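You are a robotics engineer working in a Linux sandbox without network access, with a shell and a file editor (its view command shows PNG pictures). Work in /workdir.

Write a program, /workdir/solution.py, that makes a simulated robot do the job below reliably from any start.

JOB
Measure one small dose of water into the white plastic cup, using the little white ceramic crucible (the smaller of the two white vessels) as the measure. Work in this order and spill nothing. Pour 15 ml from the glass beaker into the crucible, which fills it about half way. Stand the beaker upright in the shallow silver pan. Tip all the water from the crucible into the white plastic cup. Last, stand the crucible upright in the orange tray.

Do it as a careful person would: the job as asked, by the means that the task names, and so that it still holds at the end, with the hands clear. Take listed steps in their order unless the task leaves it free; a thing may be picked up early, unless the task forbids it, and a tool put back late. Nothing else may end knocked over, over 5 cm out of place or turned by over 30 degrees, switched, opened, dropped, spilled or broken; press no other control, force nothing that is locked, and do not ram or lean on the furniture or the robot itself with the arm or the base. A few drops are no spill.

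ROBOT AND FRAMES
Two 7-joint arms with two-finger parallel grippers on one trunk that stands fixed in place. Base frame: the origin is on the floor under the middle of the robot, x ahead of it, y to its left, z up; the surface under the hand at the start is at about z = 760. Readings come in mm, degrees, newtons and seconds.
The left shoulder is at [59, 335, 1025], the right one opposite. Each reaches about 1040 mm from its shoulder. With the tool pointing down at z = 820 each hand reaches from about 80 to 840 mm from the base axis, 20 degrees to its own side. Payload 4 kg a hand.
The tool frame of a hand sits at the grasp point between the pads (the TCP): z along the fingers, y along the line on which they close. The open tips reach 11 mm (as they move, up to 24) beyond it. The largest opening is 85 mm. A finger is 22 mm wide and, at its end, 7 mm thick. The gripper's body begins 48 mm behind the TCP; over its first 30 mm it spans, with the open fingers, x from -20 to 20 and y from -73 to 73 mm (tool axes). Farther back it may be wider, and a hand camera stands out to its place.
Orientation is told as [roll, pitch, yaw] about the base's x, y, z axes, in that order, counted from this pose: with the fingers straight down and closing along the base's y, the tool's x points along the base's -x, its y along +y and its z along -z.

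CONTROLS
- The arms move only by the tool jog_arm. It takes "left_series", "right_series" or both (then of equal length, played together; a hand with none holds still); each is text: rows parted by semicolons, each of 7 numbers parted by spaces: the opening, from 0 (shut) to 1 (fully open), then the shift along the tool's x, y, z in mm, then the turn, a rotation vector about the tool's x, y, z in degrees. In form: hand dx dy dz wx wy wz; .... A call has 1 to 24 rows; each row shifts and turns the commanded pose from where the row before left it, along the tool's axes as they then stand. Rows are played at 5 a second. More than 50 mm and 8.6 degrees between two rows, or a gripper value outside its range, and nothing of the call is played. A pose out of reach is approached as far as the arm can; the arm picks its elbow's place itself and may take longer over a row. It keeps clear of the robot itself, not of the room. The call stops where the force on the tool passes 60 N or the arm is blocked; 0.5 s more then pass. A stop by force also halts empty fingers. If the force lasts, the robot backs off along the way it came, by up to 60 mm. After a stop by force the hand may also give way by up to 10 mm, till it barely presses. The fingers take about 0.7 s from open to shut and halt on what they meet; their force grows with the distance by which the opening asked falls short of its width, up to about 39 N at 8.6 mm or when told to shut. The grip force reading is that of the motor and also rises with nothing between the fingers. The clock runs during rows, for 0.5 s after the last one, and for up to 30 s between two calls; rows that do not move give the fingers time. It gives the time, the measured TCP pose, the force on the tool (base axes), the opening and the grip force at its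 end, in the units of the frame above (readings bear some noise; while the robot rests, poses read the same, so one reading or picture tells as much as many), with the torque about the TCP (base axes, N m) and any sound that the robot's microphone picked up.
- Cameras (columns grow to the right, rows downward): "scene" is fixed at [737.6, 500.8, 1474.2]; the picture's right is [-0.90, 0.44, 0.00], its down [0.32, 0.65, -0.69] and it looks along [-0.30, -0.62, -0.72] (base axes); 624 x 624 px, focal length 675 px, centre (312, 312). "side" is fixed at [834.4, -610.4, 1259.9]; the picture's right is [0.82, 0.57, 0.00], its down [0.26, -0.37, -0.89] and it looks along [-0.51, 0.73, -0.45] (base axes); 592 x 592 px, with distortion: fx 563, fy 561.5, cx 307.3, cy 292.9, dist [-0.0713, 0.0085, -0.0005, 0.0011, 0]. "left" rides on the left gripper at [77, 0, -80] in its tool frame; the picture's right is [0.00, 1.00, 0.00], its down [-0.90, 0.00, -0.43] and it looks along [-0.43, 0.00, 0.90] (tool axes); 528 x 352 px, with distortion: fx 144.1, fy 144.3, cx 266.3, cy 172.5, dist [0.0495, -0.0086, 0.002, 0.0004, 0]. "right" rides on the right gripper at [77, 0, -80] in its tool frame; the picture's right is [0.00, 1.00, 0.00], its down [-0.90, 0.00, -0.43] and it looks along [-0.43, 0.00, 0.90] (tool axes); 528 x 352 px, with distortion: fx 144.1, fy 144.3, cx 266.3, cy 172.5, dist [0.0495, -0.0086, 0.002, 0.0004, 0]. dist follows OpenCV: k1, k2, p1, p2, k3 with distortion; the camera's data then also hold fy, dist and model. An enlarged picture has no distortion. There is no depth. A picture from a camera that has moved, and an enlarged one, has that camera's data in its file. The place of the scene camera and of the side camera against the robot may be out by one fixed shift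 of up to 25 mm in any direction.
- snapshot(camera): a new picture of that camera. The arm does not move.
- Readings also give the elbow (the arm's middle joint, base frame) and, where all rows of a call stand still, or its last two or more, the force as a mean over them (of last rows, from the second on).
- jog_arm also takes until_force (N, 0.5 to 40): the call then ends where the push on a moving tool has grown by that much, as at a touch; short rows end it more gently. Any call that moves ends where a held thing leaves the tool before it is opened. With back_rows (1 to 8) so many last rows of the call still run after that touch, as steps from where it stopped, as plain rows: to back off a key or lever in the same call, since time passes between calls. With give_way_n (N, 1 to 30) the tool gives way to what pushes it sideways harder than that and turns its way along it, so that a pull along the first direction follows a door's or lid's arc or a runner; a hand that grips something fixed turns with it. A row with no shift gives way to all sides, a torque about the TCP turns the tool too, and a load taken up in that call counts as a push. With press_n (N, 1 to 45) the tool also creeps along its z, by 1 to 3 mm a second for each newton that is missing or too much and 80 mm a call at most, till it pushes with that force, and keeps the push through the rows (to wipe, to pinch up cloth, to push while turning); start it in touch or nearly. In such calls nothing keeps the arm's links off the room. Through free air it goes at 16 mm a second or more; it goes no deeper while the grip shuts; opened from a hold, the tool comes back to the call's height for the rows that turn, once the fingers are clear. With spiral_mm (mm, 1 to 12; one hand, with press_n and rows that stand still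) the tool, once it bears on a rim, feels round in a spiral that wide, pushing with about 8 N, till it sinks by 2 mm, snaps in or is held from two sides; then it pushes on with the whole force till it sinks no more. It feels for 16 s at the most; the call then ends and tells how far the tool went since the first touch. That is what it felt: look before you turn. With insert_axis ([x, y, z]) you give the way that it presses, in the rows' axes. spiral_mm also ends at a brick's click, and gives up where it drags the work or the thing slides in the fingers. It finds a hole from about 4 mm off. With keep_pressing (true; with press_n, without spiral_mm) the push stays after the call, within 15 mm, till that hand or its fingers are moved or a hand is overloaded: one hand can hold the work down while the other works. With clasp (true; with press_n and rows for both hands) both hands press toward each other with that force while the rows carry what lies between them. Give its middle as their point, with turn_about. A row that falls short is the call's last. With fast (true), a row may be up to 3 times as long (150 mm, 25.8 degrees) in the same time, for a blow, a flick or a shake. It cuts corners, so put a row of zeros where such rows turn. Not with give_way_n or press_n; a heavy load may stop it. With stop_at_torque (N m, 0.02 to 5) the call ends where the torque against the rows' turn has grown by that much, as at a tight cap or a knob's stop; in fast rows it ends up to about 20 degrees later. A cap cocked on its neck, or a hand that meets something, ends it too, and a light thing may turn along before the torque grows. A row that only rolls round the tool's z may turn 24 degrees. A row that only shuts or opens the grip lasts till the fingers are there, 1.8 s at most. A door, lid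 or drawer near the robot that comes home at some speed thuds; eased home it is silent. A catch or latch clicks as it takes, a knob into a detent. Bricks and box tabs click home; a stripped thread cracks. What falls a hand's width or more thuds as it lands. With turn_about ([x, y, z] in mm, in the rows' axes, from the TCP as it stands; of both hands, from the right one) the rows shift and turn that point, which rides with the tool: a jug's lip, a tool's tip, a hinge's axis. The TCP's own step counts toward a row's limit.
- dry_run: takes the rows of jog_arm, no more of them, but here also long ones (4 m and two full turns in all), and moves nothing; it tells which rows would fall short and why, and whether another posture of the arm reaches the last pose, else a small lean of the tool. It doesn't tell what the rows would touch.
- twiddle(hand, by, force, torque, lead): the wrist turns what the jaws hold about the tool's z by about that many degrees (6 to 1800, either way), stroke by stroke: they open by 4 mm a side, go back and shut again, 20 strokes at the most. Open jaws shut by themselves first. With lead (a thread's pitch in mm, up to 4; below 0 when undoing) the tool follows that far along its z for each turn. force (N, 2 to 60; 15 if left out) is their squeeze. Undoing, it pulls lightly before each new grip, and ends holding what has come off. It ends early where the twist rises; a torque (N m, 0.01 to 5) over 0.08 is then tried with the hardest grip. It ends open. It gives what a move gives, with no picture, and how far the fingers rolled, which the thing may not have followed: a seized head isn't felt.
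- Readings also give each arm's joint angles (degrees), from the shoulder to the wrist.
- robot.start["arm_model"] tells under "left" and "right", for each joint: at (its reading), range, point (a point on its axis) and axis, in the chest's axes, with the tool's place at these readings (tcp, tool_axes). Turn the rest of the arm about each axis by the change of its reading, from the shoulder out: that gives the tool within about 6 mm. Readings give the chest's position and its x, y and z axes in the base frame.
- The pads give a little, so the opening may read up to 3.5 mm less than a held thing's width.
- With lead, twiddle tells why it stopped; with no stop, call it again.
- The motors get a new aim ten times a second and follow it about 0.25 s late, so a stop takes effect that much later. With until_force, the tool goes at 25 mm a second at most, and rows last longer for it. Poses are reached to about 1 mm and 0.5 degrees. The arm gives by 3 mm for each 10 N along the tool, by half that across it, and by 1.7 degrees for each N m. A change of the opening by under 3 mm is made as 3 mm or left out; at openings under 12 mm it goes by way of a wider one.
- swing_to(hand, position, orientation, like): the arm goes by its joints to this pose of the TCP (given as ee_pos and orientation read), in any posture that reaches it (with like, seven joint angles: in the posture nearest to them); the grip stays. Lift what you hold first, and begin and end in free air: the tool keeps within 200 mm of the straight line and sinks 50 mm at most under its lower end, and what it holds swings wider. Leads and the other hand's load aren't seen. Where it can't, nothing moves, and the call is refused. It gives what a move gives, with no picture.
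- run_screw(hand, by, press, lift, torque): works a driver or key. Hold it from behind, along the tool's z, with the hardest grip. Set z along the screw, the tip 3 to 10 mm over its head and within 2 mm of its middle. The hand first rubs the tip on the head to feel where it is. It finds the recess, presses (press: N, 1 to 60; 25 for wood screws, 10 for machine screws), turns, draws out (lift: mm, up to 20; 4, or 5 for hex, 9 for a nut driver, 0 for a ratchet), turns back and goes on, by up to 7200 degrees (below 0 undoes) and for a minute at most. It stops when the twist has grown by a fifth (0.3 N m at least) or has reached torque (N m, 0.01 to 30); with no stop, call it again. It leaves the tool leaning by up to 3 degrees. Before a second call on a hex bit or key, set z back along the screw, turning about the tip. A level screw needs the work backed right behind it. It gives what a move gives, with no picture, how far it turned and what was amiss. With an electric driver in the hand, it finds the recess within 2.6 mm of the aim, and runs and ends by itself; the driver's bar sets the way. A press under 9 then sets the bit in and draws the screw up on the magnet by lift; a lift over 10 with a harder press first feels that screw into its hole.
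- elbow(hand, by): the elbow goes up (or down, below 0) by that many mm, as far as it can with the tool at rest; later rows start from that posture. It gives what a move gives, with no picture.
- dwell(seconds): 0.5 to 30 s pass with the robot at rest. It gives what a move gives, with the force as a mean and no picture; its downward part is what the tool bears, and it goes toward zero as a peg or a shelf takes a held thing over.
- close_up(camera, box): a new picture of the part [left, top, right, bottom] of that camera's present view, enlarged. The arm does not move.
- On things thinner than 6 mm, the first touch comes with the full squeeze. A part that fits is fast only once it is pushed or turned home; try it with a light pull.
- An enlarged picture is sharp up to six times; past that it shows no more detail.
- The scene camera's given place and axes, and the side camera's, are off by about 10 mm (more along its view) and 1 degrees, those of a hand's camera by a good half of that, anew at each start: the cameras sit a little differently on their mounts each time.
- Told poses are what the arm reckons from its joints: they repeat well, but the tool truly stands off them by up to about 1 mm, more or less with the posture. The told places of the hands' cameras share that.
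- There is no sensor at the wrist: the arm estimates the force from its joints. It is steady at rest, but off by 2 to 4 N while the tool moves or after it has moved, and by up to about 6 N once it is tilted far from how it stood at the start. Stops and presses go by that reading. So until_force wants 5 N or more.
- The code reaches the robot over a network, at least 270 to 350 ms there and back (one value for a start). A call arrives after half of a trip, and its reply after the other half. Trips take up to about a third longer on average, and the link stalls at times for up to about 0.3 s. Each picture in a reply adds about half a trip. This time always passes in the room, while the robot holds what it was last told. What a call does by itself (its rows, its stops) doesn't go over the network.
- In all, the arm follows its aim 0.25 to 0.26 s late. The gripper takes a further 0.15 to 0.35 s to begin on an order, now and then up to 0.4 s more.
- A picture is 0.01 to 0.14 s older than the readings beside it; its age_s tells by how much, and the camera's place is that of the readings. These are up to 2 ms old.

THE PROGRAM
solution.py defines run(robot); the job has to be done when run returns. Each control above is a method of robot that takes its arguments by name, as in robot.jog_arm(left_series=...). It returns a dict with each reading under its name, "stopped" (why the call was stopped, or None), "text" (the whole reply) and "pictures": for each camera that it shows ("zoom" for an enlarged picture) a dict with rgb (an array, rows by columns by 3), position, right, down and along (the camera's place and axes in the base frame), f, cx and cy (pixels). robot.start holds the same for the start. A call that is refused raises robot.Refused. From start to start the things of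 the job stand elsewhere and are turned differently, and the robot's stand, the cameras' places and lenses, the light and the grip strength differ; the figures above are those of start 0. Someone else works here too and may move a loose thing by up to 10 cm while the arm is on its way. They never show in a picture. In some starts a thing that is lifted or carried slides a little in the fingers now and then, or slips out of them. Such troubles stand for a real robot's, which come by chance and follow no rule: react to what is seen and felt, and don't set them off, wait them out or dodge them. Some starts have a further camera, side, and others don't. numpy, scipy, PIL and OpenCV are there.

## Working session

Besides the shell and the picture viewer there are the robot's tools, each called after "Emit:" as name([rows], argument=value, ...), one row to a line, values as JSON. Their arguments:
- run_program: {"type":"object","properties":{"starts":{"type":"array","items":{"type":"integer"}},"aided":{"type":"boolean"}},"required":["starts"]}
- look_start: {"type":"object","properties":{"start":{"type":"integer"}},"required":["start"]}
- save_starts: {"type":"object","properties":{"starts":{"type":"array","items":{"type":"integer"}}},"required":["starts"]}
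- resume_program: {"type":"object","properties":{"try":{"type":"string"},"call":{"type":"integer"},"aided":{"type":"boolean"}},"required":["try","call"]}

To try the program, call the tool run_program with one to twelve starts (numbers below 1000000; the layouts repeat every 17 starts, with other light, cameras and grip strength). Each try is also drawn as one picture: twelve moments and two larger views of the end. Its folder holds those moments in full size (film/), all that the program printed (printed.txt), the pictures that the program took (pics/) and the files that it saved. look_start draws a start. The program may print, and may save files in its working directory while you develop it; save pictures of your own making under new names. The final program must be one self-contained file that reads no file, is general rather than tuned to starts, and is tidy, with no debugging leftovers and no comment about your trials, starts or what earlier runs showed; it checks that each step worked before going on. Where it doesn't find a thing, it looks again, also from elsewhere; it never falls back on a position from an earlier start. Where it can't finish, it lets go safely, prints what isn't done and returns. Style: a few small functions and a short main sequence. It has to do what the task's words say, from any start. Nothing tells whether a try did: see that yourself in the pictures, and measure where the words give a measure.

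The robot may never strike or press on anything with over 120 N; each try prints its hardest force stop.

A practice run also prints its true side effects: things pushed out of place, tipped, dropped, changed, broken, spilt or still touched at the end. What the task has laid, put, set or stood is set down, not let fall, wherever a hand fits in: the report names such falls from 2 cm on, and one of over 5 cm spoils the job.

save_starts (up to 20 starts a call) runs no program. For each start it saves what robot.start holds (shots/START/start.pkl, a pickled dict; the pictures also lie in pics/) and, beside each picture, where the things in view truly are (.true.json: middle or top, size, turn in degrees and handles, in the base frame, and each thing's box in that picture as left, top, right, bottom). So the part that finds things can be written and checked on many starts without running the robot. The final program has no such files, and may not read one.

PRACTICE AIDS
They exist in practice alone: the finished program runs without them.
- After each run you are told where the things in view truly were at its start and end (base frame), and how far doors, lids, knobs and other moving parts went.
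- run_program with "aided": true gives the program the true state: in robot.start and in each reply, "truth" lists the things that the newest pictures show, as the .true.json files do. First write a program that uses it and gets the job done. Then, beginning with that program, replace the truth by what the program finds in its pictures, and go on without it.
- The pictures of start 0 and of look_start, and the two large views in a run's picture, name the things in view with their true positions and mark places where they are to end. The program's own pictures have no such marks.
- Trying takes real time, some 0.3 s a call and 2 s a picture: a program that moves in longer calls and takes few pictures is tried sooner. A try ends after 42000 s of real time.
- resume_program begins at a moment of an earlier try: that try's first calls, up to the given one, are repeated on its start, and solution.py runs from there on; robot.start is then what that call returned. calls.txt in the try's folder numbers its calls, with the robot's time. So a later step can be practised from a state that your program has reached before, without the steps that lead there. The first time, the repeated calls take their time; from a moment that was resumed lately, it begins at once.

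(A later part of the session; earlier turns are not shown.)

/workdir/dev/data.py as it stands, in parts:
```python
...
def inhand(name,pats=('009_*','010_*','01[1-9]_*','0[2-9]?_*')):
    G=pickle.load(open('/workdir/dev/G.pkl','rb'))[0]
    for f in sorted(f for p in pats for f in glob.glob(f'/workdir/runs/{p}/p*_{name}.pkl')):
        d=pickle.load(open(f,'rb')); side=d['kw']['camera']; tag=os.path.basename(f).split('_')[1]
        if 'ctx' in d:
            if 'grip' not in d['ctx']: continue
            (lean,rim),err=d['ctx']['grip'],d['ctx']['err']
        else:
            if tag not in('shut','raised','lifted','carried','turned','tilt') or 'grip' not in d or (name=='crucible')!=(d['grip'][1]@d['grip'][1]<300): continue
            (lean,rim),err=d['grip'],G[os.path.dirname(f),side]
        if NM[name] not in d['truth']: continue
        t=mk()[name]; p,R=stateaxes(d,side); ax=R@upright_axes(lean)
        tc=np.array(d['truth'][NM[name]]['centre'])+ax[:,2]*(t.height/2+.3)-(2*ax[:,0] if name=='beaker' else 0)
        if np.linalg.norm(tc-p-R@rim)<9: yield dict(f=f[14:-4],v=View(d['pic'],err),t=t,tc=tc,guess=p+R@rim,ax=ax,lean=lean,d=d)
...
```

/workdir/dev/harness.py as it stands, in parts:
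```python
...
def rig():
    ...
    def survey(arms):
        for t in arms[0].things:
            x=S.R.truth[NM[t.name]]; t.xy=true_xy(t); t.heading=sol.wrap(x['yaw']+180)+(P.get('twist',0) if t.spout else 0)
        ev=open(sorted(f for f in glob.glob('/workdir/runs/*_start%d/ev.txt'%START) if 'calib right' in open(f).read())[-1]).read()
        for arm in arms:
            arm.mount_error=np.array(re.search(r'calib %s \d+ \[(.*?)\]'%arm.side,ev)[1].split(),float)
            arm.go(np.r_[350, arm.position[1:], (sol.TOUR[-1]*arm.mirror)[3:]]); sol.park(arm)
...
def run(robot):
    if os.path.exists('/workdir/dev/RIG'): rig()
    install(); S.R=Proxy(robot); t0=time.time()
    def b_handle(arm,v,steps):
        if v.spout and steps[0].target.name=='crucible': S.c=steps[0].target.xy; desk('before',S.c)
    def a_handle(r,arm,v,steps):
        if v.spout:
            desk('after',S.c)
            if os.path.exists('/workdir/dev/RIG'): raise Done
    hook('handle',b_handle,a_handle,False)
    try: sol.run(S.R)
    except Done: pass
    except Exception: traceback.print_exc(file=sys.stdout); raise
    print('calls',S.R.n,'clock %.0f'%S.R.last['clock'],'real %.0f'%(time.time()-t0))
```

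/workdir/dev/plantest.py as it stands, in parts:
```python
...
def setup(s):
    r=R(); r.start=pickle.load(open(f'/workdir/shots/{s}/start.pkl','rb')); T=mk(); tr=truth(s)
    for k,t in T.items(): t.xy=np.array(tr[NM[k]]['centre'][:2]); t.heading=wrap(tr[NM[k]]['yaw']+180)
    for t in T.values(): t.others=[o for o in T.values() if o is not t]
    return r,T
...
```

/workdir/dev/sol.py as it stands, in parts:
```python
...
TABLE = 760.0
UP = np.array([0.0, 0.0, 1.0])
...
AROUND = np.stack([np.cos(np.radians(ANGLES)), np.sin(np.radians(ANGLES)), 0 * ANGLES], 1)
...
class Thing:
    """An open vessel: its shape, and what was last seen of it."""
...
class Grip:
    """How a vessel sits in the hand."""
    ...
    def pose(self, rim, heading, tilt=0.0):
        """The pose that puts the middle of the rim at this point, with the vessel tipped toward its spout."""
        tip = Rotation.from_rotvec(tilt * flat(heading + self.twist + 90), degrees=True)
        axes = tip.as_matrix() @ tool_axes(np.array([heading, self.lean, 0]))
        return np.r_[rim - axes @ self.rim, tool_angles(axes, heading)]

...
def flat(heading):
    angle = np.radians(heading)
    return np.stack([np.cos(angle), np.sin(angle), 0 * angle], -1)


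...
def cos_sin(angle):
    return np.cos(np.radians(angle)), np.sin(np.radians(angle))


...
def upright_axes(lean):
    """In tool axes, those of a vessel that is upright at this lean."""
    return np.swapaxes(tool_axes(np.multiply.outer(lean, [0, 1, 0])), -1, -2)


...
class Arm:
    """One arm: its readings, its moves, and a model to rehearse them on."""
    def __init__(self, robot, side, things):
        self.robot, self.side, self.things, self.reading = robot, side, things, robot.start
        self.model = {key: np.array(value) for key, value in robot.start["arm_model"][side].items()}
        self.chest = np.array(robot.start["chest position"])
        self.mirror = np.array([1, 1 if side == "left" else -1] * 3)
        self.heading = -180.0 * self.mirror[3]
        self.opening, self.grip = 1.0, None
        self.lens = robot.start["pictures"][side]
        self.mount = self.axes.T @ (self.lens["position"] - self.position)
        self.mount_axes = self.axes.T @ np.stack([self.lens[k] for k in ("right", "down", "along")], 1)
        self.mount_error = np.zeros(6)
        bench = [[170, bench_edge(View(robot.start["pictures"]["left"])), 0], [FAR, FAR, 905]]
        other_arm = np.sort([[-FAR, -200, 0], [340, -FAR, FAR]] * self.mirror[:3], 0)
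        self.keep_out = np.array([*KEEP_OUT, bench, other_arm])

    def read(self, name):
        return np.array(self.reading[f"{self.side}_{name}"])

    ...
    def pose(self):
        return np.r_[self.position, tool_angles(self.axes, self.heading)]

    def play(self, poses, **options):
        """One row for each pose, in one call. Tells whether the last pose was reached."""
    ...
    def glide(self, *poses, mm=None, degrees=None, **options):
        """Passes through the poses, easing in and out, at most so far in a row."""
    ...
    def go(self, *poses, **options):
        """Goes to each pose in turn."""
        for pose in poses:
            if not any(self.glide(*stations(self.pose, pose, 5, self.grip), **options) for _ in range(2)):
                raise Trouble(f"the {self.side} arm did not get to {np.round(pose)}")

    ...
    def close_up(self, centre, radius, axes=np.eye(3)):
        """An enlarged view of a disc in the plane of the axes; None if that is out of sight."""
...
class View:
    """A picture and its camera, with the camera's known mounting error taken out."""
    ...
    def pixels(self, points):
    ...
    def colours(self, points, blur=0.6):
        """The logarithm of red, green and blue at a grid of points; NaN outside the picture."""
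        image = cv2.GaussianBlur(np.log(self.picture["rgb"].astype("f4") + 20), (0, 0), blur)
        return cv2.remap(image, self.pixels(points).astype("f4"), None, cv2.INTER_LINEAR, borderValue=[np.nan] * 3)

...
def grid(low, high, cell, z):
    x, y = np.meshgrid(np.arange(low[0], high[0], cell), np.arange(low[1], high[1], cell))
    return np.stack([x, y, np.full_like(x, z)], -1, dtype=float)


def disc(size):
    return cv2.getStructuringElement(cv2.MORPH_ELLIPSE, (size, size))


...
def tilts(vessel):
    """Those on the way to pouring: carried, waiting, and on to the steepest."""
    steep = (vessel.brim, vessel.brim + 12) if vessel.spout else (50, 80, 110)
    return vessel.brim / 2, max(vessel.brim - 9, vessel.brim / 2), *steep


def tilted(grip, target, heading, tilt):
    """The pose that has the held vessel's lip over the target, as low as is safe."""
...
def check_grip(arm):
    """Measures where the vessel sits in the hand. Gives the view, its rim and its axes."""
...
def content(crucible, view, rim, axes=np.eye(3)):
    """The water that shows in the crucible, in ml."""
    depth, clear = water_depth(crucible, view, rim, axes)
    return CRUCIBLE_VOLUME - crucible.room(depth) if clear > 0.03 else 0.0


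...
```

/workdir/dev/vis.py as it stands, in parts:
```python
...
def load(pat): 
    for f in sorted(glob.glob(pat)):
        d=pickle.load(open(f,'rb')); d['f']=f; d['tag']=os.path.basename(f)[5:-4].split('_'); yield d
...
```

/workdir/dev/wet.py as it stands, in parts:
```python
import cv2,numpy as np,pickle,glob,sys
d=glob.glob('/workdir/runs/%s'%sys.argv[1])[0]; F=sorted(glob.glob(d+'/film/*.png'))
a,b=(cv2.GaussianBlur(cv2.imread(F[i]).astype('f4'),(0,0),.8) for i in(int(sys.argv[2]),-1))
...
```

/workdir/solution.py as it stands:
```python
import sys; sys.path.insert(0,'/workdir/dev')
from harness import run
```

View /tmp/a.png

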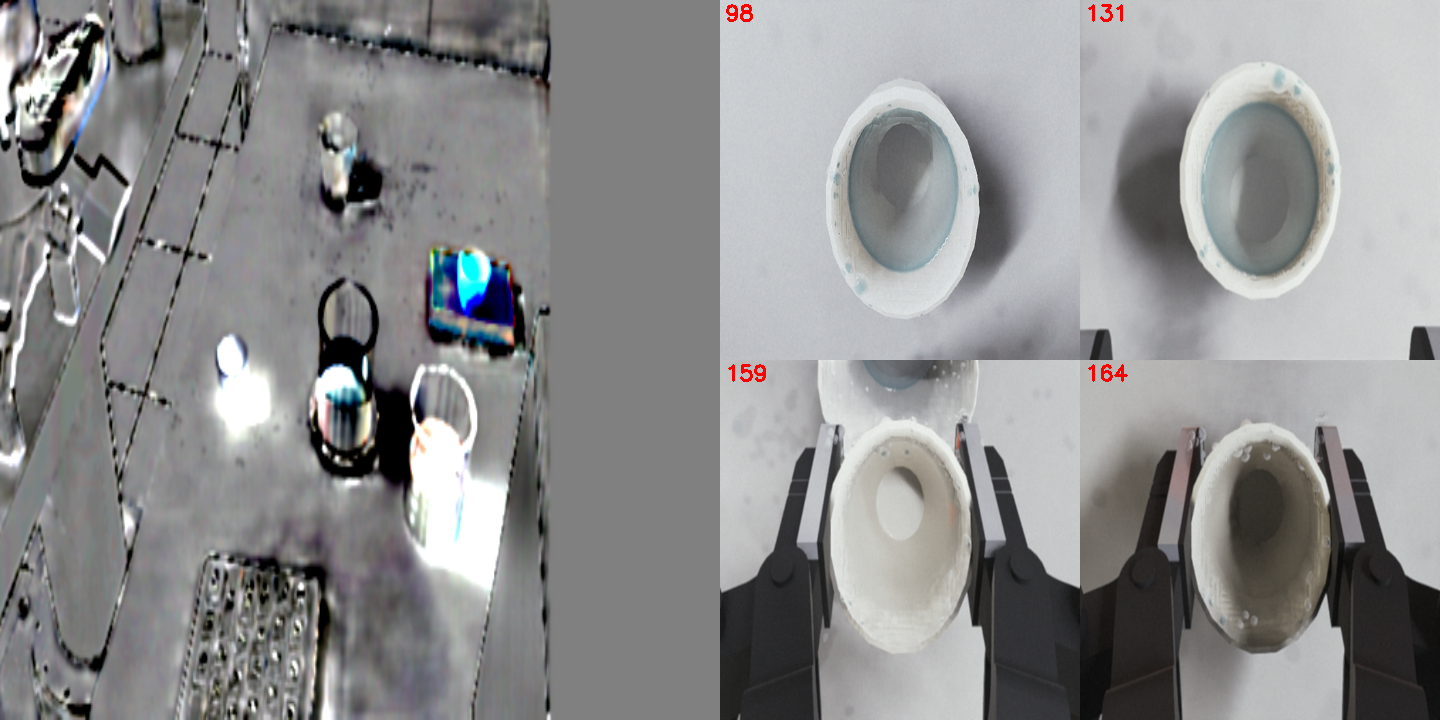

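```bash
cd /workdir; cat > dev/wetcup.py <<'EOF'
import sys; sys.path.insert(0,'/workdir/dev')
from data import *
import re
ims=[]
for s in sys.argv[2:]:
    d='/workdir/runs/%s_start%s'%(sys.argv[1],s); F=sorted(glob.glob(d+'/film/*.png')); st=pickle.load(open(d+'/start.pkl','rb'))
    a,b=(cv2.imread(F[i])[...,::-1] for i in(0,-1))
    pic=[p for k,p in st['pictures'].items() if k in('scene','side')]; pic=min(pic,key=lambda p:abs(cv2.resize(p['rgb'],(64,64)).astype(float)-cv2.resize(a,(64,64))).mean())
    c=np.array(re.findall(r'sight . cup OK sc \S+ \[(.*?)\]',open(d+'/ev.txt').read())[-1].split(),float)
    n=pic['rgb'].shape[0]; P=grid(c-150,c+150,.85,760)
    A,B=(View(dict(pic,rgb=cv2.resize(x,(n,n)))).colours(P,.7).mean(2) for x in(cv2.imread(F[1])[...,::-1],b))
    D=np.nan_to_num(B-A); D-=cv2.medianBlur((D*300+128).clip(0,255).astype('u1'),41)/300.-128/300
    ims.append(cv2.putText(cv2.cvtColor((128+D*1500).clip(0,255).astype('u1'),8)[:350,:350].copy(),s,(5,20),0,.6,(0,0,255),1))
while len(ims)%4: ims.append(ims[0]*0)
cv2.imwrite('/tmp/a.png',np.vstack([np.hstack(ims[i:i+4]) for i in range(0,len(ims),4)]))
EOF
python3 dev/wetcup.py 025 152 153 154 155 156 157 158 159 160 161 162 164; for s in 152 153 154 155 156 157 158 159 160 161 162 164; do echo -n "$s: "; grep -B3 "tip_out dwell" runs/025_start$s/log.txt | head -3 | sed -e 's/^[0-9]* \([0-9.]*\) .*\] \[[-0-9.]*, \([-0-9.]*\), [-0-9.]*\] \[.*/\1:\2/' | tr '\n' ' '; echo; done
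```

```text
152: 309.8:11.5 313.6:-32.1 317.4:-75.1 
153: 324.9:24.4 328.7:-20.3 332.5:-64.6 
154: 331.1:13.5 334.9:-30.4 338.7:-74.9 
155: 442.9:12.6 446.8:-31.0 450.6:-74.9 
156: 341.4:21.0 345.1:-21.9 348.8:-65.2 
157: 328.8:12.6 332.6:-31.4 336.5:-74.7 
158: 340.9:13.5 344.8:-30.7 348.6:-75.2 
159: 313.2:10.8 316.9:-31.8 320.6:-75.0 
160: 309.2:11.6 313.1:-31.8 316.9:-75.6 
161: 301.3:24.1 305.2:-20.3 309.1:-64.6 
162: 369.5:12.4 373.3:-31.4 377.2:-74.9 
164: 328.6:12.2 332.5:-31.1 336.3:-75.2 
```

View /tmp/a.png

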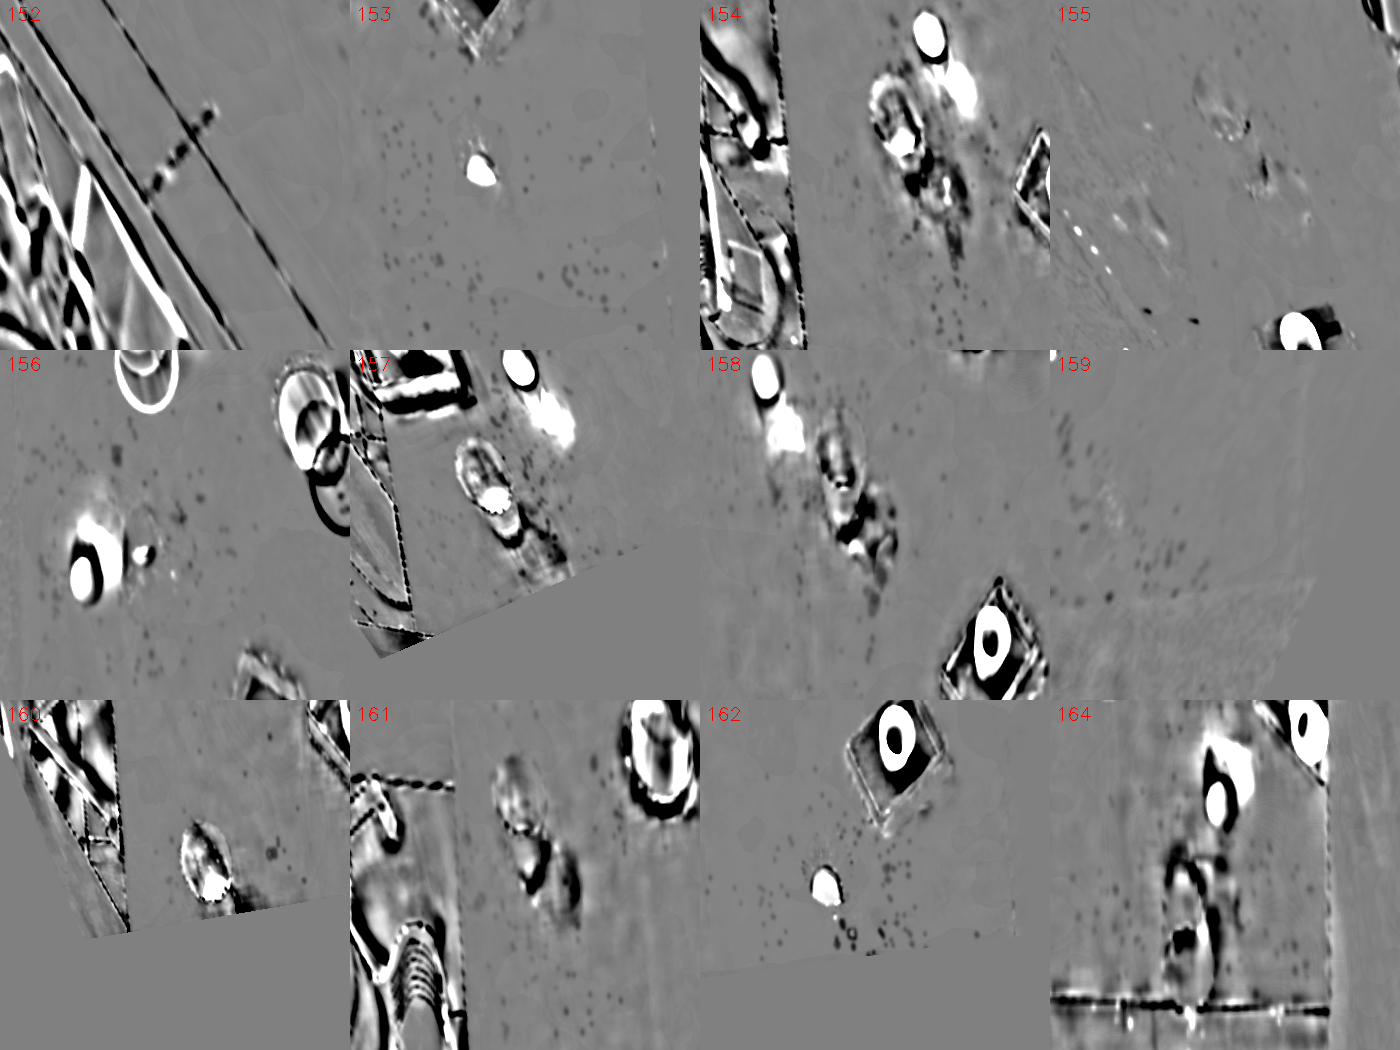

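```bash
cd /workdir; grep "tip_out" runs/025_start154/ev.txt | cut -c1-140; grep "calib left" runs/025_start154/ev.txt | cut -c1-80; grep "tip_out" runs/025_start154/log.txt | cut -c1-75; sed -n 158,170p runs/025_start154/calls.txt | cut -c1-90
```

```text
157 320 tip_out sight l cup OK sc 0.57 [502.9 136.7] err [1.9 0.7] dz -2.4 
158 320 tip_out grip crucible sc 0.47 slide [0.1 0.  0.9] tw 0 L35.1 w 39.6 err [-0.8 -0.1 -0.1] tilt 1/0 
160 324 tip_out grip crucible sc 0.41 slide [-0.4  0.   1.2] tw 0 L35.1 w 39.6 err [-0.9  0.1 -0.3] tilt 15/15 
162 326 tip_out grip crucible sc 0.42 slide [0.4 0.  0.7] tw 0 L35.1 w 39.6 err [-1.4  0.  -0.2] tilt 15/15 
164 329 tip_out grip crucible sc 0.39 slide [0.5 0.  1. ] tw 0 L35.1 w 39.6 err [-0.7  0.8 -0.4] tilt 21/21 
165 329 tip_out sight l cup OK sc 0.36 [502.1 135.9] err [ 1.1 -0.1] dz -0.8 
171 347 tip_out grip crucible sc 0.35 slide [0.6 0.  0.8] tw 0 L35.1 w 39.2 err [-0.7  0.2 -0.4] tilt 21/22 
171 347 tip_out CONTENT 0.0 10.9(6)
28 44 survey calib left 10 [-0.1  1.3 -2.3 -0.3 -0.1  0.1] [ 1.5 -0.1] [ 14.1 -1
155 315.1 tip_out jog_arm left [552.9, 52.8, 804.9] [0.2, 34.8, 124.9] [-2.
156 320.1 tip_out jog_arm left [574.1, 221.1, 804.3] [-0.2, 35.2, 49.5] [-2
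159 324.3 tip_out jog_arm left [514.7, 149.4, 872.6] [0.5, 19.8, 50.1] [-20
161 326.3 tip_out jog_arm left [514.5, 150.2, 858.5] [-0.3, 20.1, 49.9] [-2
163 328.7 tip_out jog_arm left [514.9, 150.7, 858.7] [-0.2, 13.9, 49.5] [-1
166 331.1 tip_out jog_arm left [514.2, 150.1, 859.4] [0.0, 13.5, 49.6] [-18
167 334.9 tip_out jog_arm left [509.4, 145.2, 852.7] [0.2, -30.4, 49.7] [14
168 338.7 tip_out jog_arm left [500.3, 133.8, 853.8] [0.2, -74.9, 49.7] [46
169 342.4 tip_out dwell right [330.0, -421.0, 1000.2] [0.1, -0.1, -179.8] [
170 347.4 tip_out jog_arm left [514.4, 150.1, 858.8] [-0.2, 13.6, 49.9] [-1
172 349.7 tip_out jog_arm left [513.4, 148.3, 872.9] [0.1, 20.0, 49.8] [-20
158 313.9 s swing_to
159 315.1 s jog_arm
160 320.1 s jog_arm
161 320.4 s close_up
162 321.0 s close_up
163 324.3 s jog_arm
164 324.6 s close_up
165 326.3 s jog_arm
166 326.6 s close_up
167 328.7 s jog_arm
168 329.0 s close_up
169 329.6 s close_up
170 331.1 s jog_arm
```

```bash
cd /workdir; cat > dev/tiprig.py <<'EOF'
import sys,pickle,re,os,time,importlib; sys.path.insert(0,'/workdir/dev')
import sol; from sol import *
def setup(robot,TRY):
    st=pickle.load(open(f'/workdir/runs/{TRY}/start.pkl','rb')); ev=open(f'/workdir/runs/{TRY}/ev.txt').read()
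    class P:
        start=st; Refused=robot.Refused
        def __getattr__(s,n): return getattr(robot,n)
    side={'l':'left','r':'right'}[re.search(r'tip_out sight (.) cup',ev)[1]]
    cup=Thing("cup",31.6,61,0.8); cr=Thing("crucible",20.15,40,1.4,bore=17.95,taper=0.115,hold=9,depths=[12.5]); cr.others=[cup]; cup.others=[cr]
    cup.xy=np.array(re.findall(r'tip_out sight . cup OK sc \S+ \[(.*?)\]',ev)[1].split(),float)
    arm=Arm(P(),side,[cup,cr]); arm.reading=robot.start; arm.opening=0; arm.heading=0
    arm.mount_error=np.array(re.search(r'calib %s \d+ \[(.*?)\]'%side,ev)[1].split(),float)
    m=re.findall(r'tip_out grip crucible sc \S+ slide \[(.*?)\] tw 0 L(\S+)',ev)[3]; lean=float(m[1])
    arm.grip=Grip(cr,lean,upright_axes(lean)@(np.array(m[0].split(),float)+9*UP))
    return arm,cup,st
def shots(robot,st,c):
    out=[]
    for name in('scene','side'):
        if name in st['pictures']:
            px=View(st['pictures'][name]).pixels(np.r_[c,760]+170*AROUND); n=st['pictures'][name]['rgb'].shape[0]
            out.append(robot.close_up(camera=name,box=np.clip([px.min(0),px.max(0)],0,n).astype(int).ravel().tolist())['pictures']['zoom'])
    return out
def run(robot):
    import tipcfg
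    q=open('/workdir/dev/tipqueue.txt').read().split('\n'); open('/workdir/dev/tipqueue.txt','w').write('\n'.join(q[1:]))
    TRY,call=q[0].split(' ',1); t0=time.time()
    arm,cup,st=setup(robot,TRY); home=arm.pose; away=home+np.r_[0,0,60,0,0,0]; away[:2]+=[-120,60]
    f=f'/workdir/runs/{TRY}/before_cup.pkl'
    if call=='before':
        arm.go(away); robot.dwell(seconds=1); pickle.dump(shots(robot,st,cup.xy),open(f,'wb')); return
    eval('tipcfg.'+call.replace('(','(arm,cup,home[3],',1))
    arm.go(home); left=content(arm.grip.thing,*check_grip(arm)); arm.go(away); robot.dwell(seconds=1)
    pickle.dump(dict(before=pickle.load(open(f,'rb')),after=shots(robot,st,cup.xy),c=cup.xy,call=q[0]),open('tip.pkl','wb'))
    print(q[0],'left %.1f'%left,'real %.0f'%(time.time()-t0))
EOF
cat > dev/tipcfg.py <<'EOF'
from sol import *
def lip_pose(grip,cup,heading,tilt,beyond,low):
    v,ahead,(cos,sin)=grip.thing,flat(heading),cos_sin(tilt); reach=v.radius+v.wall/2
    h=cup.height+max(5+v.height*cos-8*sin,10)-low
    return grip.pose(np.r_[cup.xy,TABLE+h]+beyond*ahead-reach*(cos*ahead-sin*UP),heading,tilt)
def base(arm,cup,heading):
    curve=[tilted(arm.grip,cup,heading,t) for t in tilts(arm.grip.thing)[1:]]
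    arm.glide(*curve[1:],mm=12,degrees=5); arm.robot.dwell(seconds=3); arm.glide(*curve[::-1],mm=12,degrees=7)
def brisk(arm,cup,heading,step,beyond=5,low=0,end=110,wait=2):
    t0=tilts(arm.grip.thing)[1]; T=np.linspace(t0,end,int(np.ceil((end-t0)/step))+1)
    curve=[lip_pose(arm.grip,cup,heading,t,beyond,low) for t in T]
    arm.go(curve[0],mm=5); ok=arm.play(curve[1:],**(dict(fast=True) if step>8.5 else {})); print('ok',ok,arm.reading['stopped'],np.round(arm.pose-curve[-1],1))
    arm.robot.dwell(seconds=wait); arm.glide(*curve[::-1],mm=12,degrees=7)
EOF
cat > dev/tipview.py <<'EOF'
import sys; sys.path.insert(0,'/workdir/dev')
from data import *
ims=[]; cam=int(sys.argv[1]); 
for n in sys.argv[2:]:
  for f in sorted(glob.glob('/workdir/runs/%s*/tip.pkl'%n)):
    d=pickle.load(open(f,'rb')); c=d['c']; P=grid(c-160,c+160,.8,760); out=[]
    for k in range(len(d['after'])):
        A,B=(View(x[k]).colours(P,1.2).mean(2) for x in(d['before'],d['after']))
        D=np.nan_to_num(B-A); D-=cv2.medianBlur((D*600+128).clip(0,255).astype('u1'),51)/600.-128/600
        edges=cv2.dilate((np.hypot(*np.gradient(np.nan_to_num(A,nan=0)))>.012).astype('u1'),disc(9))>0
        dark=np.where(edges|(D>-.012),0,-D); out.append('%.0f'%(dark.sum()))
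        if k==min(cam,len(d['after'])-1): im=cv2.cvtColor((128+D*1800).clip(0,255).astype('u1'),8)
    print(f[14:-8],d['call'],out); ims.append(cv2.putText(im.copy(),d['call'][9:],(5,20),0,.55,(0,0,255),1))
while len(ims)%3: ims.append(ims[0]*0)
cv2.imwrite('/tmp/a.png',np.vstack([np.hstack(ims[i:i+3]) for i in range(0,len(ims),3)]))
EOF
printf "import sys; sys.path.insert(0,'/workdir/dev')\nfrom tiprig import run\n" > solution.py
T=025_start154; printf "$T before\n$T base()\n$T brisk(8)\n$T brisk(15)\n$T brisk(15,-5)\n$T brisk(23,-5)\n$T brisk(4)\n" > dev/tipqueue.txt
```

```text
(no output)
```

Emit:
resume_program(try="025_start154", call=170)

```text
start 154: the program ran to its end; ended at 337 s after 4 calls; force stops 0; side effects: crucible a is still touched; picture: runs/026_start154/film.png
truly, at the start (base frame, mm): lab beaker middle [416.0, -220.0, 807.0], turned 20.0 degrees; crucible middle [551.0, 53.0, 780.0], turned 98.0 degrees; weighing pan middle [577.0, -135.0, 768.0], turned 111.0 degrees; plastic cup middle [501.0, 136.0, 790.0], turned -7.0 degrees; small sample tray middle [700.0, 166.0, 772.0], turned 37.0 degrees
truly, at the end (base frame, mm): lab beaker middle [577.0, -135.0, 811.0], turned 20.0 degrees; crucible middle [396.0, 212.0, 909.0], turned 22.0 degrees; weighing pan middle [577.0, -135.0, 767.0], turned 111.0 degrees; plastic cup middle [501.0, 136.0, 790.0], turned -7.0 degrees; small sample tray middle [700.0, 166.0, 772.0], turned 37.0 degrees; keyboard middle [510.0, -540.0, 773.0], turned -87.0 degrees; bench cloth middle [363.0, 618.0, 901.0], its own corners [[250.0, 707.0, 901.0], [272.0, 511.0, 901.0], [469.0, 532.0, 901.0], [447.0, 728.0, 901.0]], 100% lying open; flat monitor middle [760.0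, -600.0, 920.0], turned -93.0 degrees
truly, parts that move: focus knob turns from 0 (shut) to 270 (open) degrees: 0 at the start, 0 to 0 on the way, 0 at the end; metallurgical microscope power switch turns from 0 (shut) to 24 (open) degrees: -0 at the start, -0 to -0 on the way, -0 at the end
```

```bash
cd /workdir; cat dev/tipqueue.txt; ls runs/025_start154/before_cup.pkl; ls -d runs/02[6-9]*
```

```text
025_start154 base()
025_start154 brisk(8)
025_start154 brisk(15)
025_start154 brisk(15,-5)
025_start154 brisk(23,-5)
025_start154 brisk(4)
runs/025_start154/before_cup.pkl
runs/026_start154
```

Emit:
resume_program(try="025_start154", call=170)

```text
start 154: the program ran to its end; ended at 355 s after 10 calls; force stops 0; side effects: crucible a is still touched; picture: runs/027_start154/film.png
truly, at the start (base frame, mm): lab beaker middle [416.0, -220.0, 807.0], turned 20.0 degrees; crucible middle [551.0, 53.0, 780.0], turned 98.0 degrees; weighing pan middle [577.0, -135.0, 768.0], turned 111.0 degrees; plastic cup middle [501.0, 136.0, 790.0], turned -7.0 degrees; small sample tray middle [700.0, 166.0, 772.0], turned 37.0 degrees
truly, at the end (base frame, mm): lab beaker middle [577.0, -135.0, 811.0], turned 20.0 degrees; crucible middle [396.0, 213.0, 910.0], turned 22.0 degrees; weighing pan middle [577.0, -135.0, 767.0], turned 111.0 degrees; plastic cup middle [501.0, 136.0, 790.0], turned -7.0 degrees; small sample tray middle [700.0, 166.0, 772.0], turned 37.0 degrees; keyboard middle [510.0, -540.0, 773.0], turned -87.0 degrees; bench cloth middle [363.0, 618.0, 901.0], its own corners [[250.0, 707.0, 901.0], [272.0, 511.0, 901.0], [469.0, 532.0, 901.0], [447.0, 728.0, 901.0]], 100% lying open; flat monitor middle [760.0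, -600.0, 920.0], turned -93.0 degrees
025_start154 base() left 0.0 real 151
```

Emit:
resume_program(try="025_start154", call=170)

```text
start 154: the program ran to its end; ended at 351 s after 10 calls; force stops 0; side effects: crucible a is still touched; picture: runs/028_start154/film.png
truly, at the start (base frame, mm): lab beaker middle [416.0, -220.0, 807.0], turned 20.0 degrees; crucible middle [551.0, 53.0, 780.0], turned 98.0 degrees; weighing pan middle [577.0, -135.0, 768.0], turned 111.0 degrees; plastic cup middle [501.0, 136.0, 790.0], turned -7.0 degrees; small sample tray middle [700.0, 166.0, 772.0], turned 37.0 degrees
truly, at the end (base frame, mm): lab beaker middle [577.0, -135.0, 811.0], turned 20.0 degrees; crucible middle [396.0, 212.0, 910.0], turned 22.0 degrees; weighing pan middle [577.0, -135.0, 767.0], turned 111.0 degrees; plastic cup middle [501.0, 136.0, 790.0], turned -7.0 degrees; small sample tray middle [700.0, 166.0, 772.0], turned 37.0 degrees; keyboard middle [510.0, -540.0, 773.0], turned -87.0 degrees; bench cloth middle [363.0, 618.0, 901.0], its own corners [[250.0, 707.0, 901.0], [272.0, 511.0, 901.0], [469.0, 532.0, 901.0], [447.0, 728.0, 901.0]], 100% lying open; flat monitor middle [760.0, -600.0, 920.0], turned -93.0 degrees
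ok True None [ 0.4 -0.2 -0.2  0.1 -0.3  0.3]
025_start154 brisk(8) left 0.0 real 96
```

Emit:
resume_program(try="025_start154", call=170)

```text
start 154: the program ran to its end; ended at 350 s after 10 calls; force stops 0; side effects: crucible a is still touched; picture: runs/029_start154/film.png
truly, at the start (base frame, mm): lab beaker middle [416.0, -220.0, 807.0], turned 20.0 degrees; crucible middle [551.0, 53.0, 780.0], turned 98.0 degrees; weighing pan middle [577.0, -135.0, 768.0], turned 111.0 degrees; plastic cup middle [501.0, 136.0, 790.0], turned -7.0 degrees; small sample tray middle [700.0, 166.0, 772.0], turned 37.0 degrees
truly, at the end (base frame, mm): lab beaker middle [577.0, -135.0, 811.0], turned 20.0 degrees; crucible middle [395.0, 212.0, 909.0], turned 22.0 degrees; weighing pan middle [577.0, -135.0, 767.0], turned 111.0 degrees; plastic cup middle [501.0, 136.0, 790.0], turned -7.0 degrees; small sample tray middle [700.0, 166.0, 772.0], turned 37.0 degrees; keyboard middle [510.0, -540.0, 773.0], turned -87.0 degrees; bench cloth middle [363.0, 618.0, 901.0], its own corners [[250.0, 707.0, 901.0], [272.0, 511.0, 901.0], [469.0, 532.0, 901.0], [447.0, 728.0, 901.0]], 100% lying open; flat monitor middle [760.0, -600.0, 920.0], turned -93.0 degrees
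ok True None [ 0.3 -0.4  0.5 -0.  -0.   0.3]
025_start154 brisk(15) left 0.0 real 79
```

```bash
cd /workdir; python3 dev/tipview.py 0 027 028 029; cp /tmp/a.png /tmp/b.png; python3 dev/tipview.py 1 027 028 029 >/dev/null; python3 -c "
import cv2,numpy as np; cv2.imwrite('/tmp/a.png',np.vstack([cv2.imread('/tmp/b.png'),cv2.imread('/tmp/a.png')]))"
```

```text
027_start154 025_start154 base() ['49', '37']
028_start154 025_start154 brisk(8) ['8', '15']
029_start154 025_start154 brisk(15) ['8', '24']
```

View /tmp/a.png

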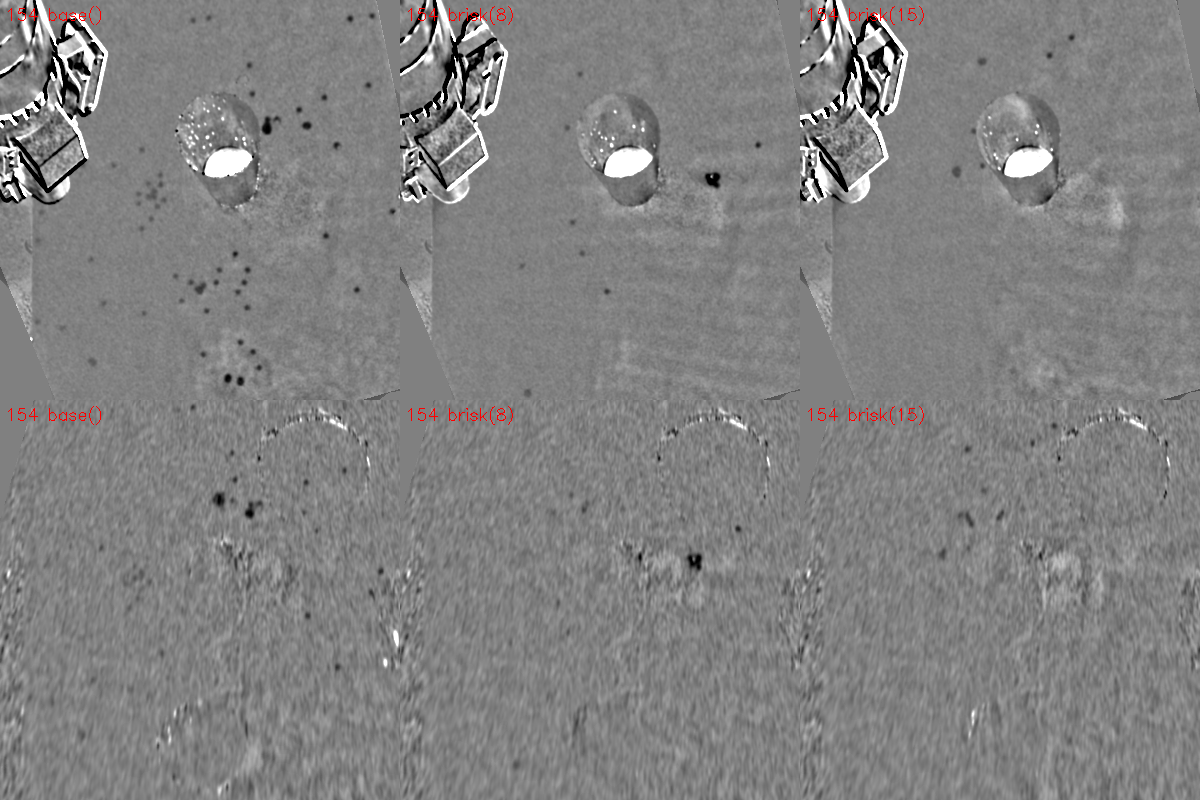

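```bash
cd /workdir; T=025_start154; printf "$T brisk(15,-3)\n$T brisk(23,0)\n$T brisk(12,0,4)\n" > dev/tipqueue.txt
```

```text
(no output)
```

Emit:
resume_program(try="025_start154", call=170)

```text
start 154: the program ran to its end; ended at 350 s after 10 calls; force stops 0; side effects: crucible a is still touched; picture: runs/030_start154/film.png
truly, at the start (base frame, mm): lab beaker middle [416.0, -220.0, 807.0], turned 20.0 degrees; crucible middle [551.0, 53.0, 780.0], turned 98.0 degrees; weighing pan middle [577.0, -135.0, 768.0], turned 111.0 degrees; plastic cup middle [501.0, 136.0, 790.0], turned -7.0 degrees; small sample tray middle [700.0, 166.0, 772.0], turned 37.0 degrees
truly, at the end (base frame, mm): lab beaker middle [577.0, -135.0, 811.0], turned 20.0 degrees; crucible middle [396.0, 213.0, 910.0], turned 22.0 degrees; weighing pan middle [577.0, -135.0, 767.0], turned 111.0 degrees; plastic cup middle [501.0, 136.0, 790.0], turned -7.0 degrees; small sample tray middle [700.0, 166.0, 772.0], turned 37.0 degrees; keyboard middle [510.0, -540.0, 773.0], turned -87.0 degrees; bench cloth middle [363.0, 618.0, 901.0], its own corners [[250.0, 707.0, 901.0], [272.0, 511.0, 901.0], [469.0, 532.0, 901.0], [447.0, 728.0, 901.0]], 100% lying open; flat monitor middle [760.0, -600.0, 920.0], turned -93.0 degrees
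ok True None [ 0.2 -0.6 -0.1  0.4 -0.1 -0.2]
025_start154 brisk(15,-3) left 0.0 real 94
```

Emit:
resume_program(try="025_start154", call=170)

```text
start 154: the program ran to its end; ended at 350 s after 10 calls; force stops 0; side effects: crucible a is still touched; picture: runs/031_start154/film.png
truly, at the start (base frame, mm): lab beaker middle [416.0, -220.0, 807.0], turned 20.0 degrees; crucible middle [551.0, 53.0, 780.0], turned 98.0 degrees; weighing pan middle [577.0, -135.0, 768.0], turned 111.0 degrees; plastic cup middle [501.0, 136.0, 790.0], turned -7.0 degrees; small sample tray middle [700.0, 166.0, 772.0], turned 37.0 degrees
truly, at the end (base frame, mm): lab beaker middle [577.0, -135.0, 811.0], turned 20.0 degrees; crucible middle [396.0, 212.0, 909.0], turned 22.0 degrees; weighing pan middle [577.0, -135.0, 767.0], turned 111.0 degrees; plastic cup middle [501.0, 136.0, 790.0], turned -7.0 degrees; small sample tray middle [700.0, 166.0, 772.0], turned 37.0 degrees; keyboard middle [510.0, -540.0, 773.0], turned -87.0 degrees; bench cloth middle [363.0, 618.0, 901.0], its own corners [[250.0, 707.0, 901.0], [272.0, 511.0, 901.0], [469.0, 532.0, 901.0], [447.0, 728.0, 901.0]], 100% lying open; flat monitor middle [760.0, -600.0, 920.0], turned -93.0 degrees
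ok True None [-0.1 -0.8  0.4  0.  -0.1 -0.4]
025_start154 brisk(23,0) left 0.0 real 82
```

Emit:
resume_program(try="025_start154", call=170)

```text
start 154: the program ran to its end; ended at 351 s after 10 calls; force stops 0; side effects: crucible a is still touched; picture: runs/032_start154/film.png
truly, at the start (base frame, mm): lab beaker middle [416.0, -220.0, 807.0], turned 20.0 degrees; crucible middle [551.0, 53.0, 780.0], turned 98.0 degrees; weighing pan middle [577.0, -135.0, 768.0], turned 111.0 degrees; plastic cup middle [501.0, 136.0, 790.0], turned -7.0 degrees; small sample tray middle [700.0, 166.0, 772.0], turned 37.0 degrees
truly, at the end (base frame, mm): lab beaker middle [577.0, -135.0, 811.0], turned 20.0 degrees; crucible middle [396.0, 214.0, 909.0], turned 22.0 degrees; weighing pan middle [577.0, -135.0, 767.0], turned 111.0 degrees; plastic cup middle [501.0, 136.0, 790.0], turned -7.0 degrees; small sample tray middle [700.0, 166.0, 772.0], turned 37.0 degrees; keyboard middle [510.0, -540.0, 773.0], turned -87.0 degrees; bench cloth middle [363.0, 618.0, 901.0], its own corners [[250.0, 707.0, 901.0], [272.0, 511.0, 901.0], [469.0, 532.0, 901.0], [447.0, 728.0, 901.0]], 100% lying open; flat monitor middle [760.0, -600.0, 920.0], turned -93.0 degrees
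ok True None [ 0.1 -0.5  0.4  0.2 -0.2 -0.4]
025_start154 brisk(12,0,4) left 0.0 real 89
```

```bash
cd /workdir; python3 dev/tipview.py 0 030 031 032; cp /tmp/a.png /tmp/b.png; python3 dev/tipview.py 1 030 031 032 >/dev/null; python3 -c "
import cv2,numpy as np; cv2.imwrite('/tmp/a.png',np.vstack([cv2.imread('/tmp/b.png'),cv2.imread('/tmp/a.png')]))"; grep "measure_out" runs/025_start154/ev.txt | cut -c1-130;  grep "calib right" runs/025_start154/ev.txt | cut -c1-70; grep "measure_out" runs/025_start154/log.txt | cut -c1-75 | sed -n 4,12p
```

```text
030_start154 025_start154 brisk(15,-3) ['68', '72']
031_start154 025_start154 brisk(23,0) ['43', '44']
032_start154 025_start154 brisk(12,0,4) ['17', '25']
84 166 measure_out sight r crucible OK sc 0.56 [551.1  52.5] err [ 0.1 -0.5] dz 0.1 
85 166 measure_out grip beaker sc 0.41 slide [1.8 0.  0.9] tw 0 L-0.1 w 69.8 err [0.9 0.4 1. ] tilt 0/0 lvl 45.0
87 170 measure_out grip beaker sc 0.42 slide [3.  0.  0.9] tw 0 L-0.1 w 69.8 err [ 2.6 -0.6  0.7] tilt 24/24 
89 173 measure_out sight r crucible OK sc 0.43 [551.   52.9] err [-0.  -0.1] dz 0.2 
89 173 measure_out CONTENT 0.0 8.4(1)
91 175 measure_out grip beaker sc 0.44 slide [1.9 0.  0.6] tw 0 L-0.1 w 69.8 err [ 1.2 -0.   0.7] tilt 24/24 
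93 179 measure_out grip beaker sc 0.42 slide [2.5 0.  0.6] tw 0 L-0.1 w 69.8 err [2.7 0.7 1. ] tilt 41/41 
94 179 measure_out sight r crucible OK sc 0.36 [549.7  53.2] err [-1.3  0.2] dz -0.3 
95 181 measure_out/burst BURST [6.8 7.2 7.5 7.8 8.1 8.4] brim 49.6 [40.  44.8]
99 191 measure_out sight r crucible OK sc 0.41 [550.8  52.8] err [-0.2 -0.2] dz -0.0 
99 191 measure_out CONTENT 13.0 14.5(131)
101 194 measure_out grip beaker sc 0.39 slide [3.7 0.  0.8] tw 0 L-0.1 w 69.8 err [ 3.1 -0.8  1.2] tilt 26/26 
103 197 measure_out grip beaker sc 0.38 slide [3.3 0.  1.1] tw 0 L-0.1 w 69.8 err [ 2.9 -1.4  0.8] tilt 43/43 
104 197 measure_out sight r crucible OK sc 0.33 [549.7  53.4] err [-1.3  0.4] dz -0.4 
105 200 measure_out/burst BURST [5.1 5.4] brim 51.8 [48.6]
109 208 measure_out sight r crucible OK sc 0.39 [550.9  52.9] err [-0.1 -0.1] dz 0.1 
109 208 measure_out CONTENT 14.3 12.9(132)
54 82 survey calib right 12 [ 1.1 -2.8 -5.  -0.  -0.2 -0.1] [ 0.2 -0.9
86 170.3 measure_out jog_arm right [600.7, 45.6, 889.7] [0.0, -24.4, -9.3] 
88 172.9 measure_out jog_arm right [598.9, 44.2, 871.4] [0.1, -15.5, -9.3] 
90 175.4 measure_out jog_arm right [600.8, 44.7, 860.2] [-0.2, -24.4, -8.8]
92 178.8 measure_out jog_arm right [600.6, 45.1, 838.2] [0.0, -40.7, -9.1] 
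95 181.3 measure_out jog_arm right [599.9, 45.2, 838.4] [0.0, -40.6, -9.1] 
96 185.3 measure_out/burst jog_arm right [600.1, 45.9, 839.4] [0.5, -40.8, 
97 187.1 measure_out/burst dwell right [600.2, 45.6, 838.8] [0.4, -40.8, -9
98 190.7 measure_out jog_arm right [597.7, 44.5, 872.4] [-0.2, -15.2, -9.0]
100 193.5 measure_out jog_arm right [600.3, 45.0, 858.3] [-0.1, -25.6, -9.0
```

View /tmp/a.png

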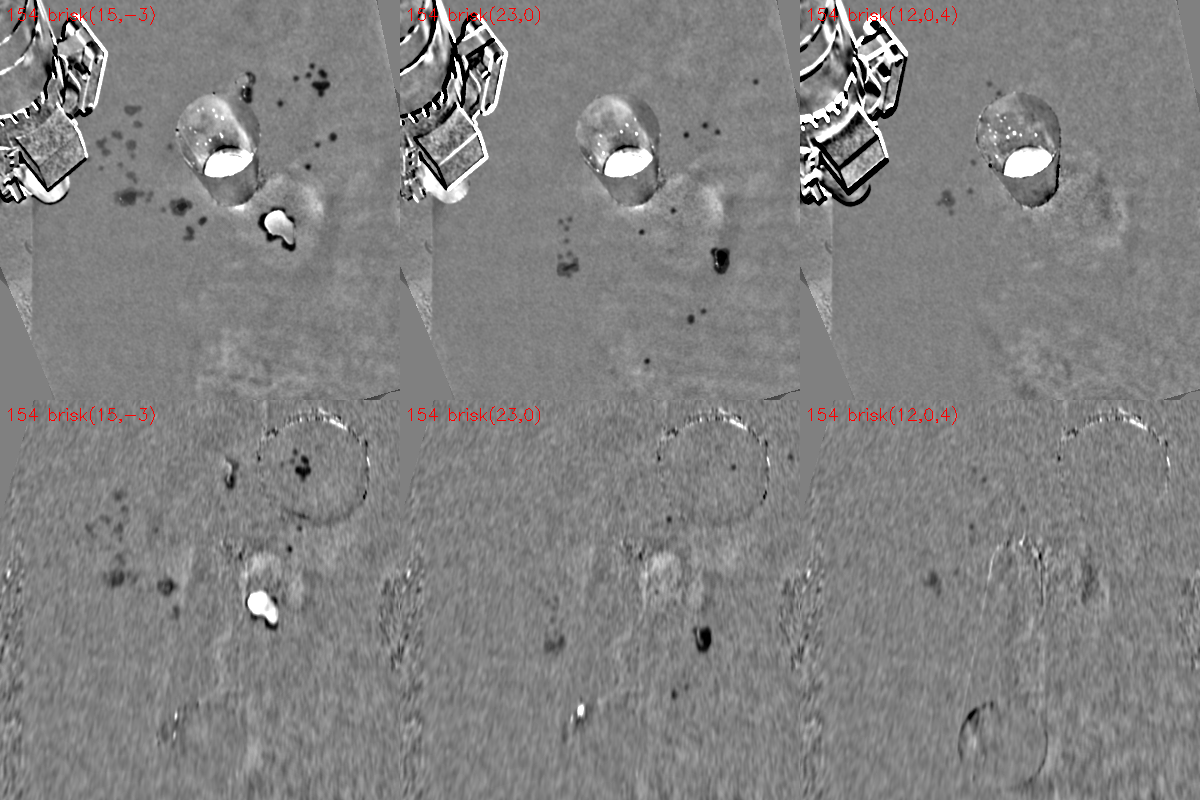

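```bash
cd /workdir; T=025_start154; printf "$T brisk(8.4,9)\n$T brisk(12,9)\n$T brisk(8.4,6,3)\n" > dev/tipqueue.txt
```

```text
(no output)
```

Emit:
resume_program(try="025_start154", call=170)

```text
start 154: the program ran to its end; ended at 351 s after 10 calls; force stops 0; side effects: crucible a is still touched; picture: runs/033_start154/film.png
truly, at the start (base frame, mm): lab beaker middle [416.0, -220.0, 807.0], turned 20.0 degrees; crucible middle [551.0, 53.0, 780.0], turned 98.0 degrees; weighing pan middle [577.0, -135.0, 768.0], turned 111.0 degrees; plastic cup middle [501.0, 136.0, 790.0], turned -7.0 degrees; small sample tray middle [700.0, 166.0, 772.0], turned 37.0 degrees
truly, at the end (base frame, mm): lab beaker middle [577.0, -135.0, 811.0], turned 20.0 degrees; crucible middle [396.0, 213.0, 909.0], turned 22.0 degrees; weighing pan middle [577.0, -135.0, 767.0], turned 111.0 degrees; plastic cup middle [501.0, 136.0, 790.0], turned -7.0 degrees; small sample tray middle [700.0, 166.0, 772.0], turned 37.0 degrees; keyboard middle [510.0, -540.0, 773.0], turned -87.0 degrees; bench cloth middle [363.0, 618.0, 901.0], its own corners [[250.0, 707.0, 901.0], [272.0, 511.0, 901.0], [469.0, 532.0, 901.0], [447.0, 728.0, 901.0]], 100% lying open; flat monitor middle [760.0, -600.0, 920.0], turned -93.0 degrees
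ok True None [-0.3 -0.6  0.   0.3 -0.6 -0.5]
025_start154 brisk(8.4,9) left 0.0 real 102
```

Emit:
resume_program(try="025_start154", call=170)

```text
start 154: the program ran to its end; ended at 350 s after 10 calls; force stops 0; side effects: crucible a is still touched; picture: runs/034_start154/film.png
truly, at the start (base frame, mm): lab beaker middle [416.0, -220.0, 807.0], turned 20.0 degrees; crucible middle [551.0, 53.0, 780.0], turned 98.0 degrees; weighing pan middle [577.0, -135.0, 768.0], turned 111.0 degrees; plastic cup middle [501.0, 136.0, 790.0], turned -7.0 degrees; small sample tray middle [700.0, 166.0, 772.0], turned 37.0 degrees
truly, at the end (base frame, mm): lab beaker middle [577.0, -135.0, 811.0], turned 20.0 degrees; crucible middle [395.0, 213.0, 908.0], turned 22.0 degrees; weighing pan middle [577.0, -135.0, 767.0], turned 111.0 degrees; plastic cup middle [501.0, 136.0, 790.0], turned -7.0 degrees; small sample tray middle [700.0, 166.0, 772.0], turned 37.0 degrees; keyboard middle [510.0, -540.0, 773.0], turned -87.0 degrees; bench cloth middle [363.0, 618.0, 901.0], its own corners [[250.0, 707.0, 901.0], [272.0, 511.0, 901.0], [469.0, 532.0, 901.0], [447.0, 728.0, 901.0]], 100% lying open; flat monitor middle [760.0, -600.0, 920.0], turned -93.0 degrees
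ok True None [-0.  -0.2  0.1  0.2 -0.4 -0.3]
025_start154 brisk(12,9) left 0.0 real 88
```

Emit:
resume_program(try="025_start154", call=170)

```text
start 154: the program ran to its end; ended at 351 s after 10 calls; force stops 0; side effects: crucible a is still touched; picture: runs/035_start154/film.png
truly, at the start (base frame, mm): lab beaker middle [416.0, -220.0, 807.0], turned 20.0 degrees; crucible middle [551.0, 53.0, 780.0], turned 98.0 degrees; weighing pan middle [577.0, -135.0, 768.0], turned 111.0 degrees; plastic cup middle [501.0, 136.0, 790.0], turned -7.0 degrees; small sample tray middle [700.0, 166.0, 772.0], turned 37.0 degrees
truly, at the end (base frame, mm): lab beaker middle [577.0, -135.0, 811.0], turned 20.0 degrees; crucible middle [395.0, 213.0, 910.0], turned 22.0 degrees; weighing pan middle [577.0, -135.0, 767.0], turned 111.0 degrees; plastic cup middle [501.0, 136.0, 790.0], turned -7.0 degrees; small sample tray middle [700.0, 166.0, 772.0], turned 37.0 degrees; keyboard middle [510.0, -540.0, 773.0], turned -87.0 degrees; bench cloth middle [363.0, 618.0, 901.0], its own corners [[250.0, 707.0, 901.0], [272.0, 511.0, 901.0], [469.0, 532.0, 901.0], [447.0, 728.0, 901.0]], 100% lying open; flat monitor middle [760.0, -600.0, 920.0], turned -93.0 degrees
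ok True None [-0.3 -0.3 -0.6  0.4 -0.3  0.2]
025_start154 brisk(8.4,6,3) left 0.0 real 95
```

```bash
cd /workdir; python3 dev/tipview.py 0 033 034 035
```

```text
033_start154 025_start154 brisk(8.4,9) ['11', '20']
034_start154 025_start154 brisk(12,9) ['20', '26']
035_start154 025_start154 brisk(8.4,6,3) ['23', '25']
```

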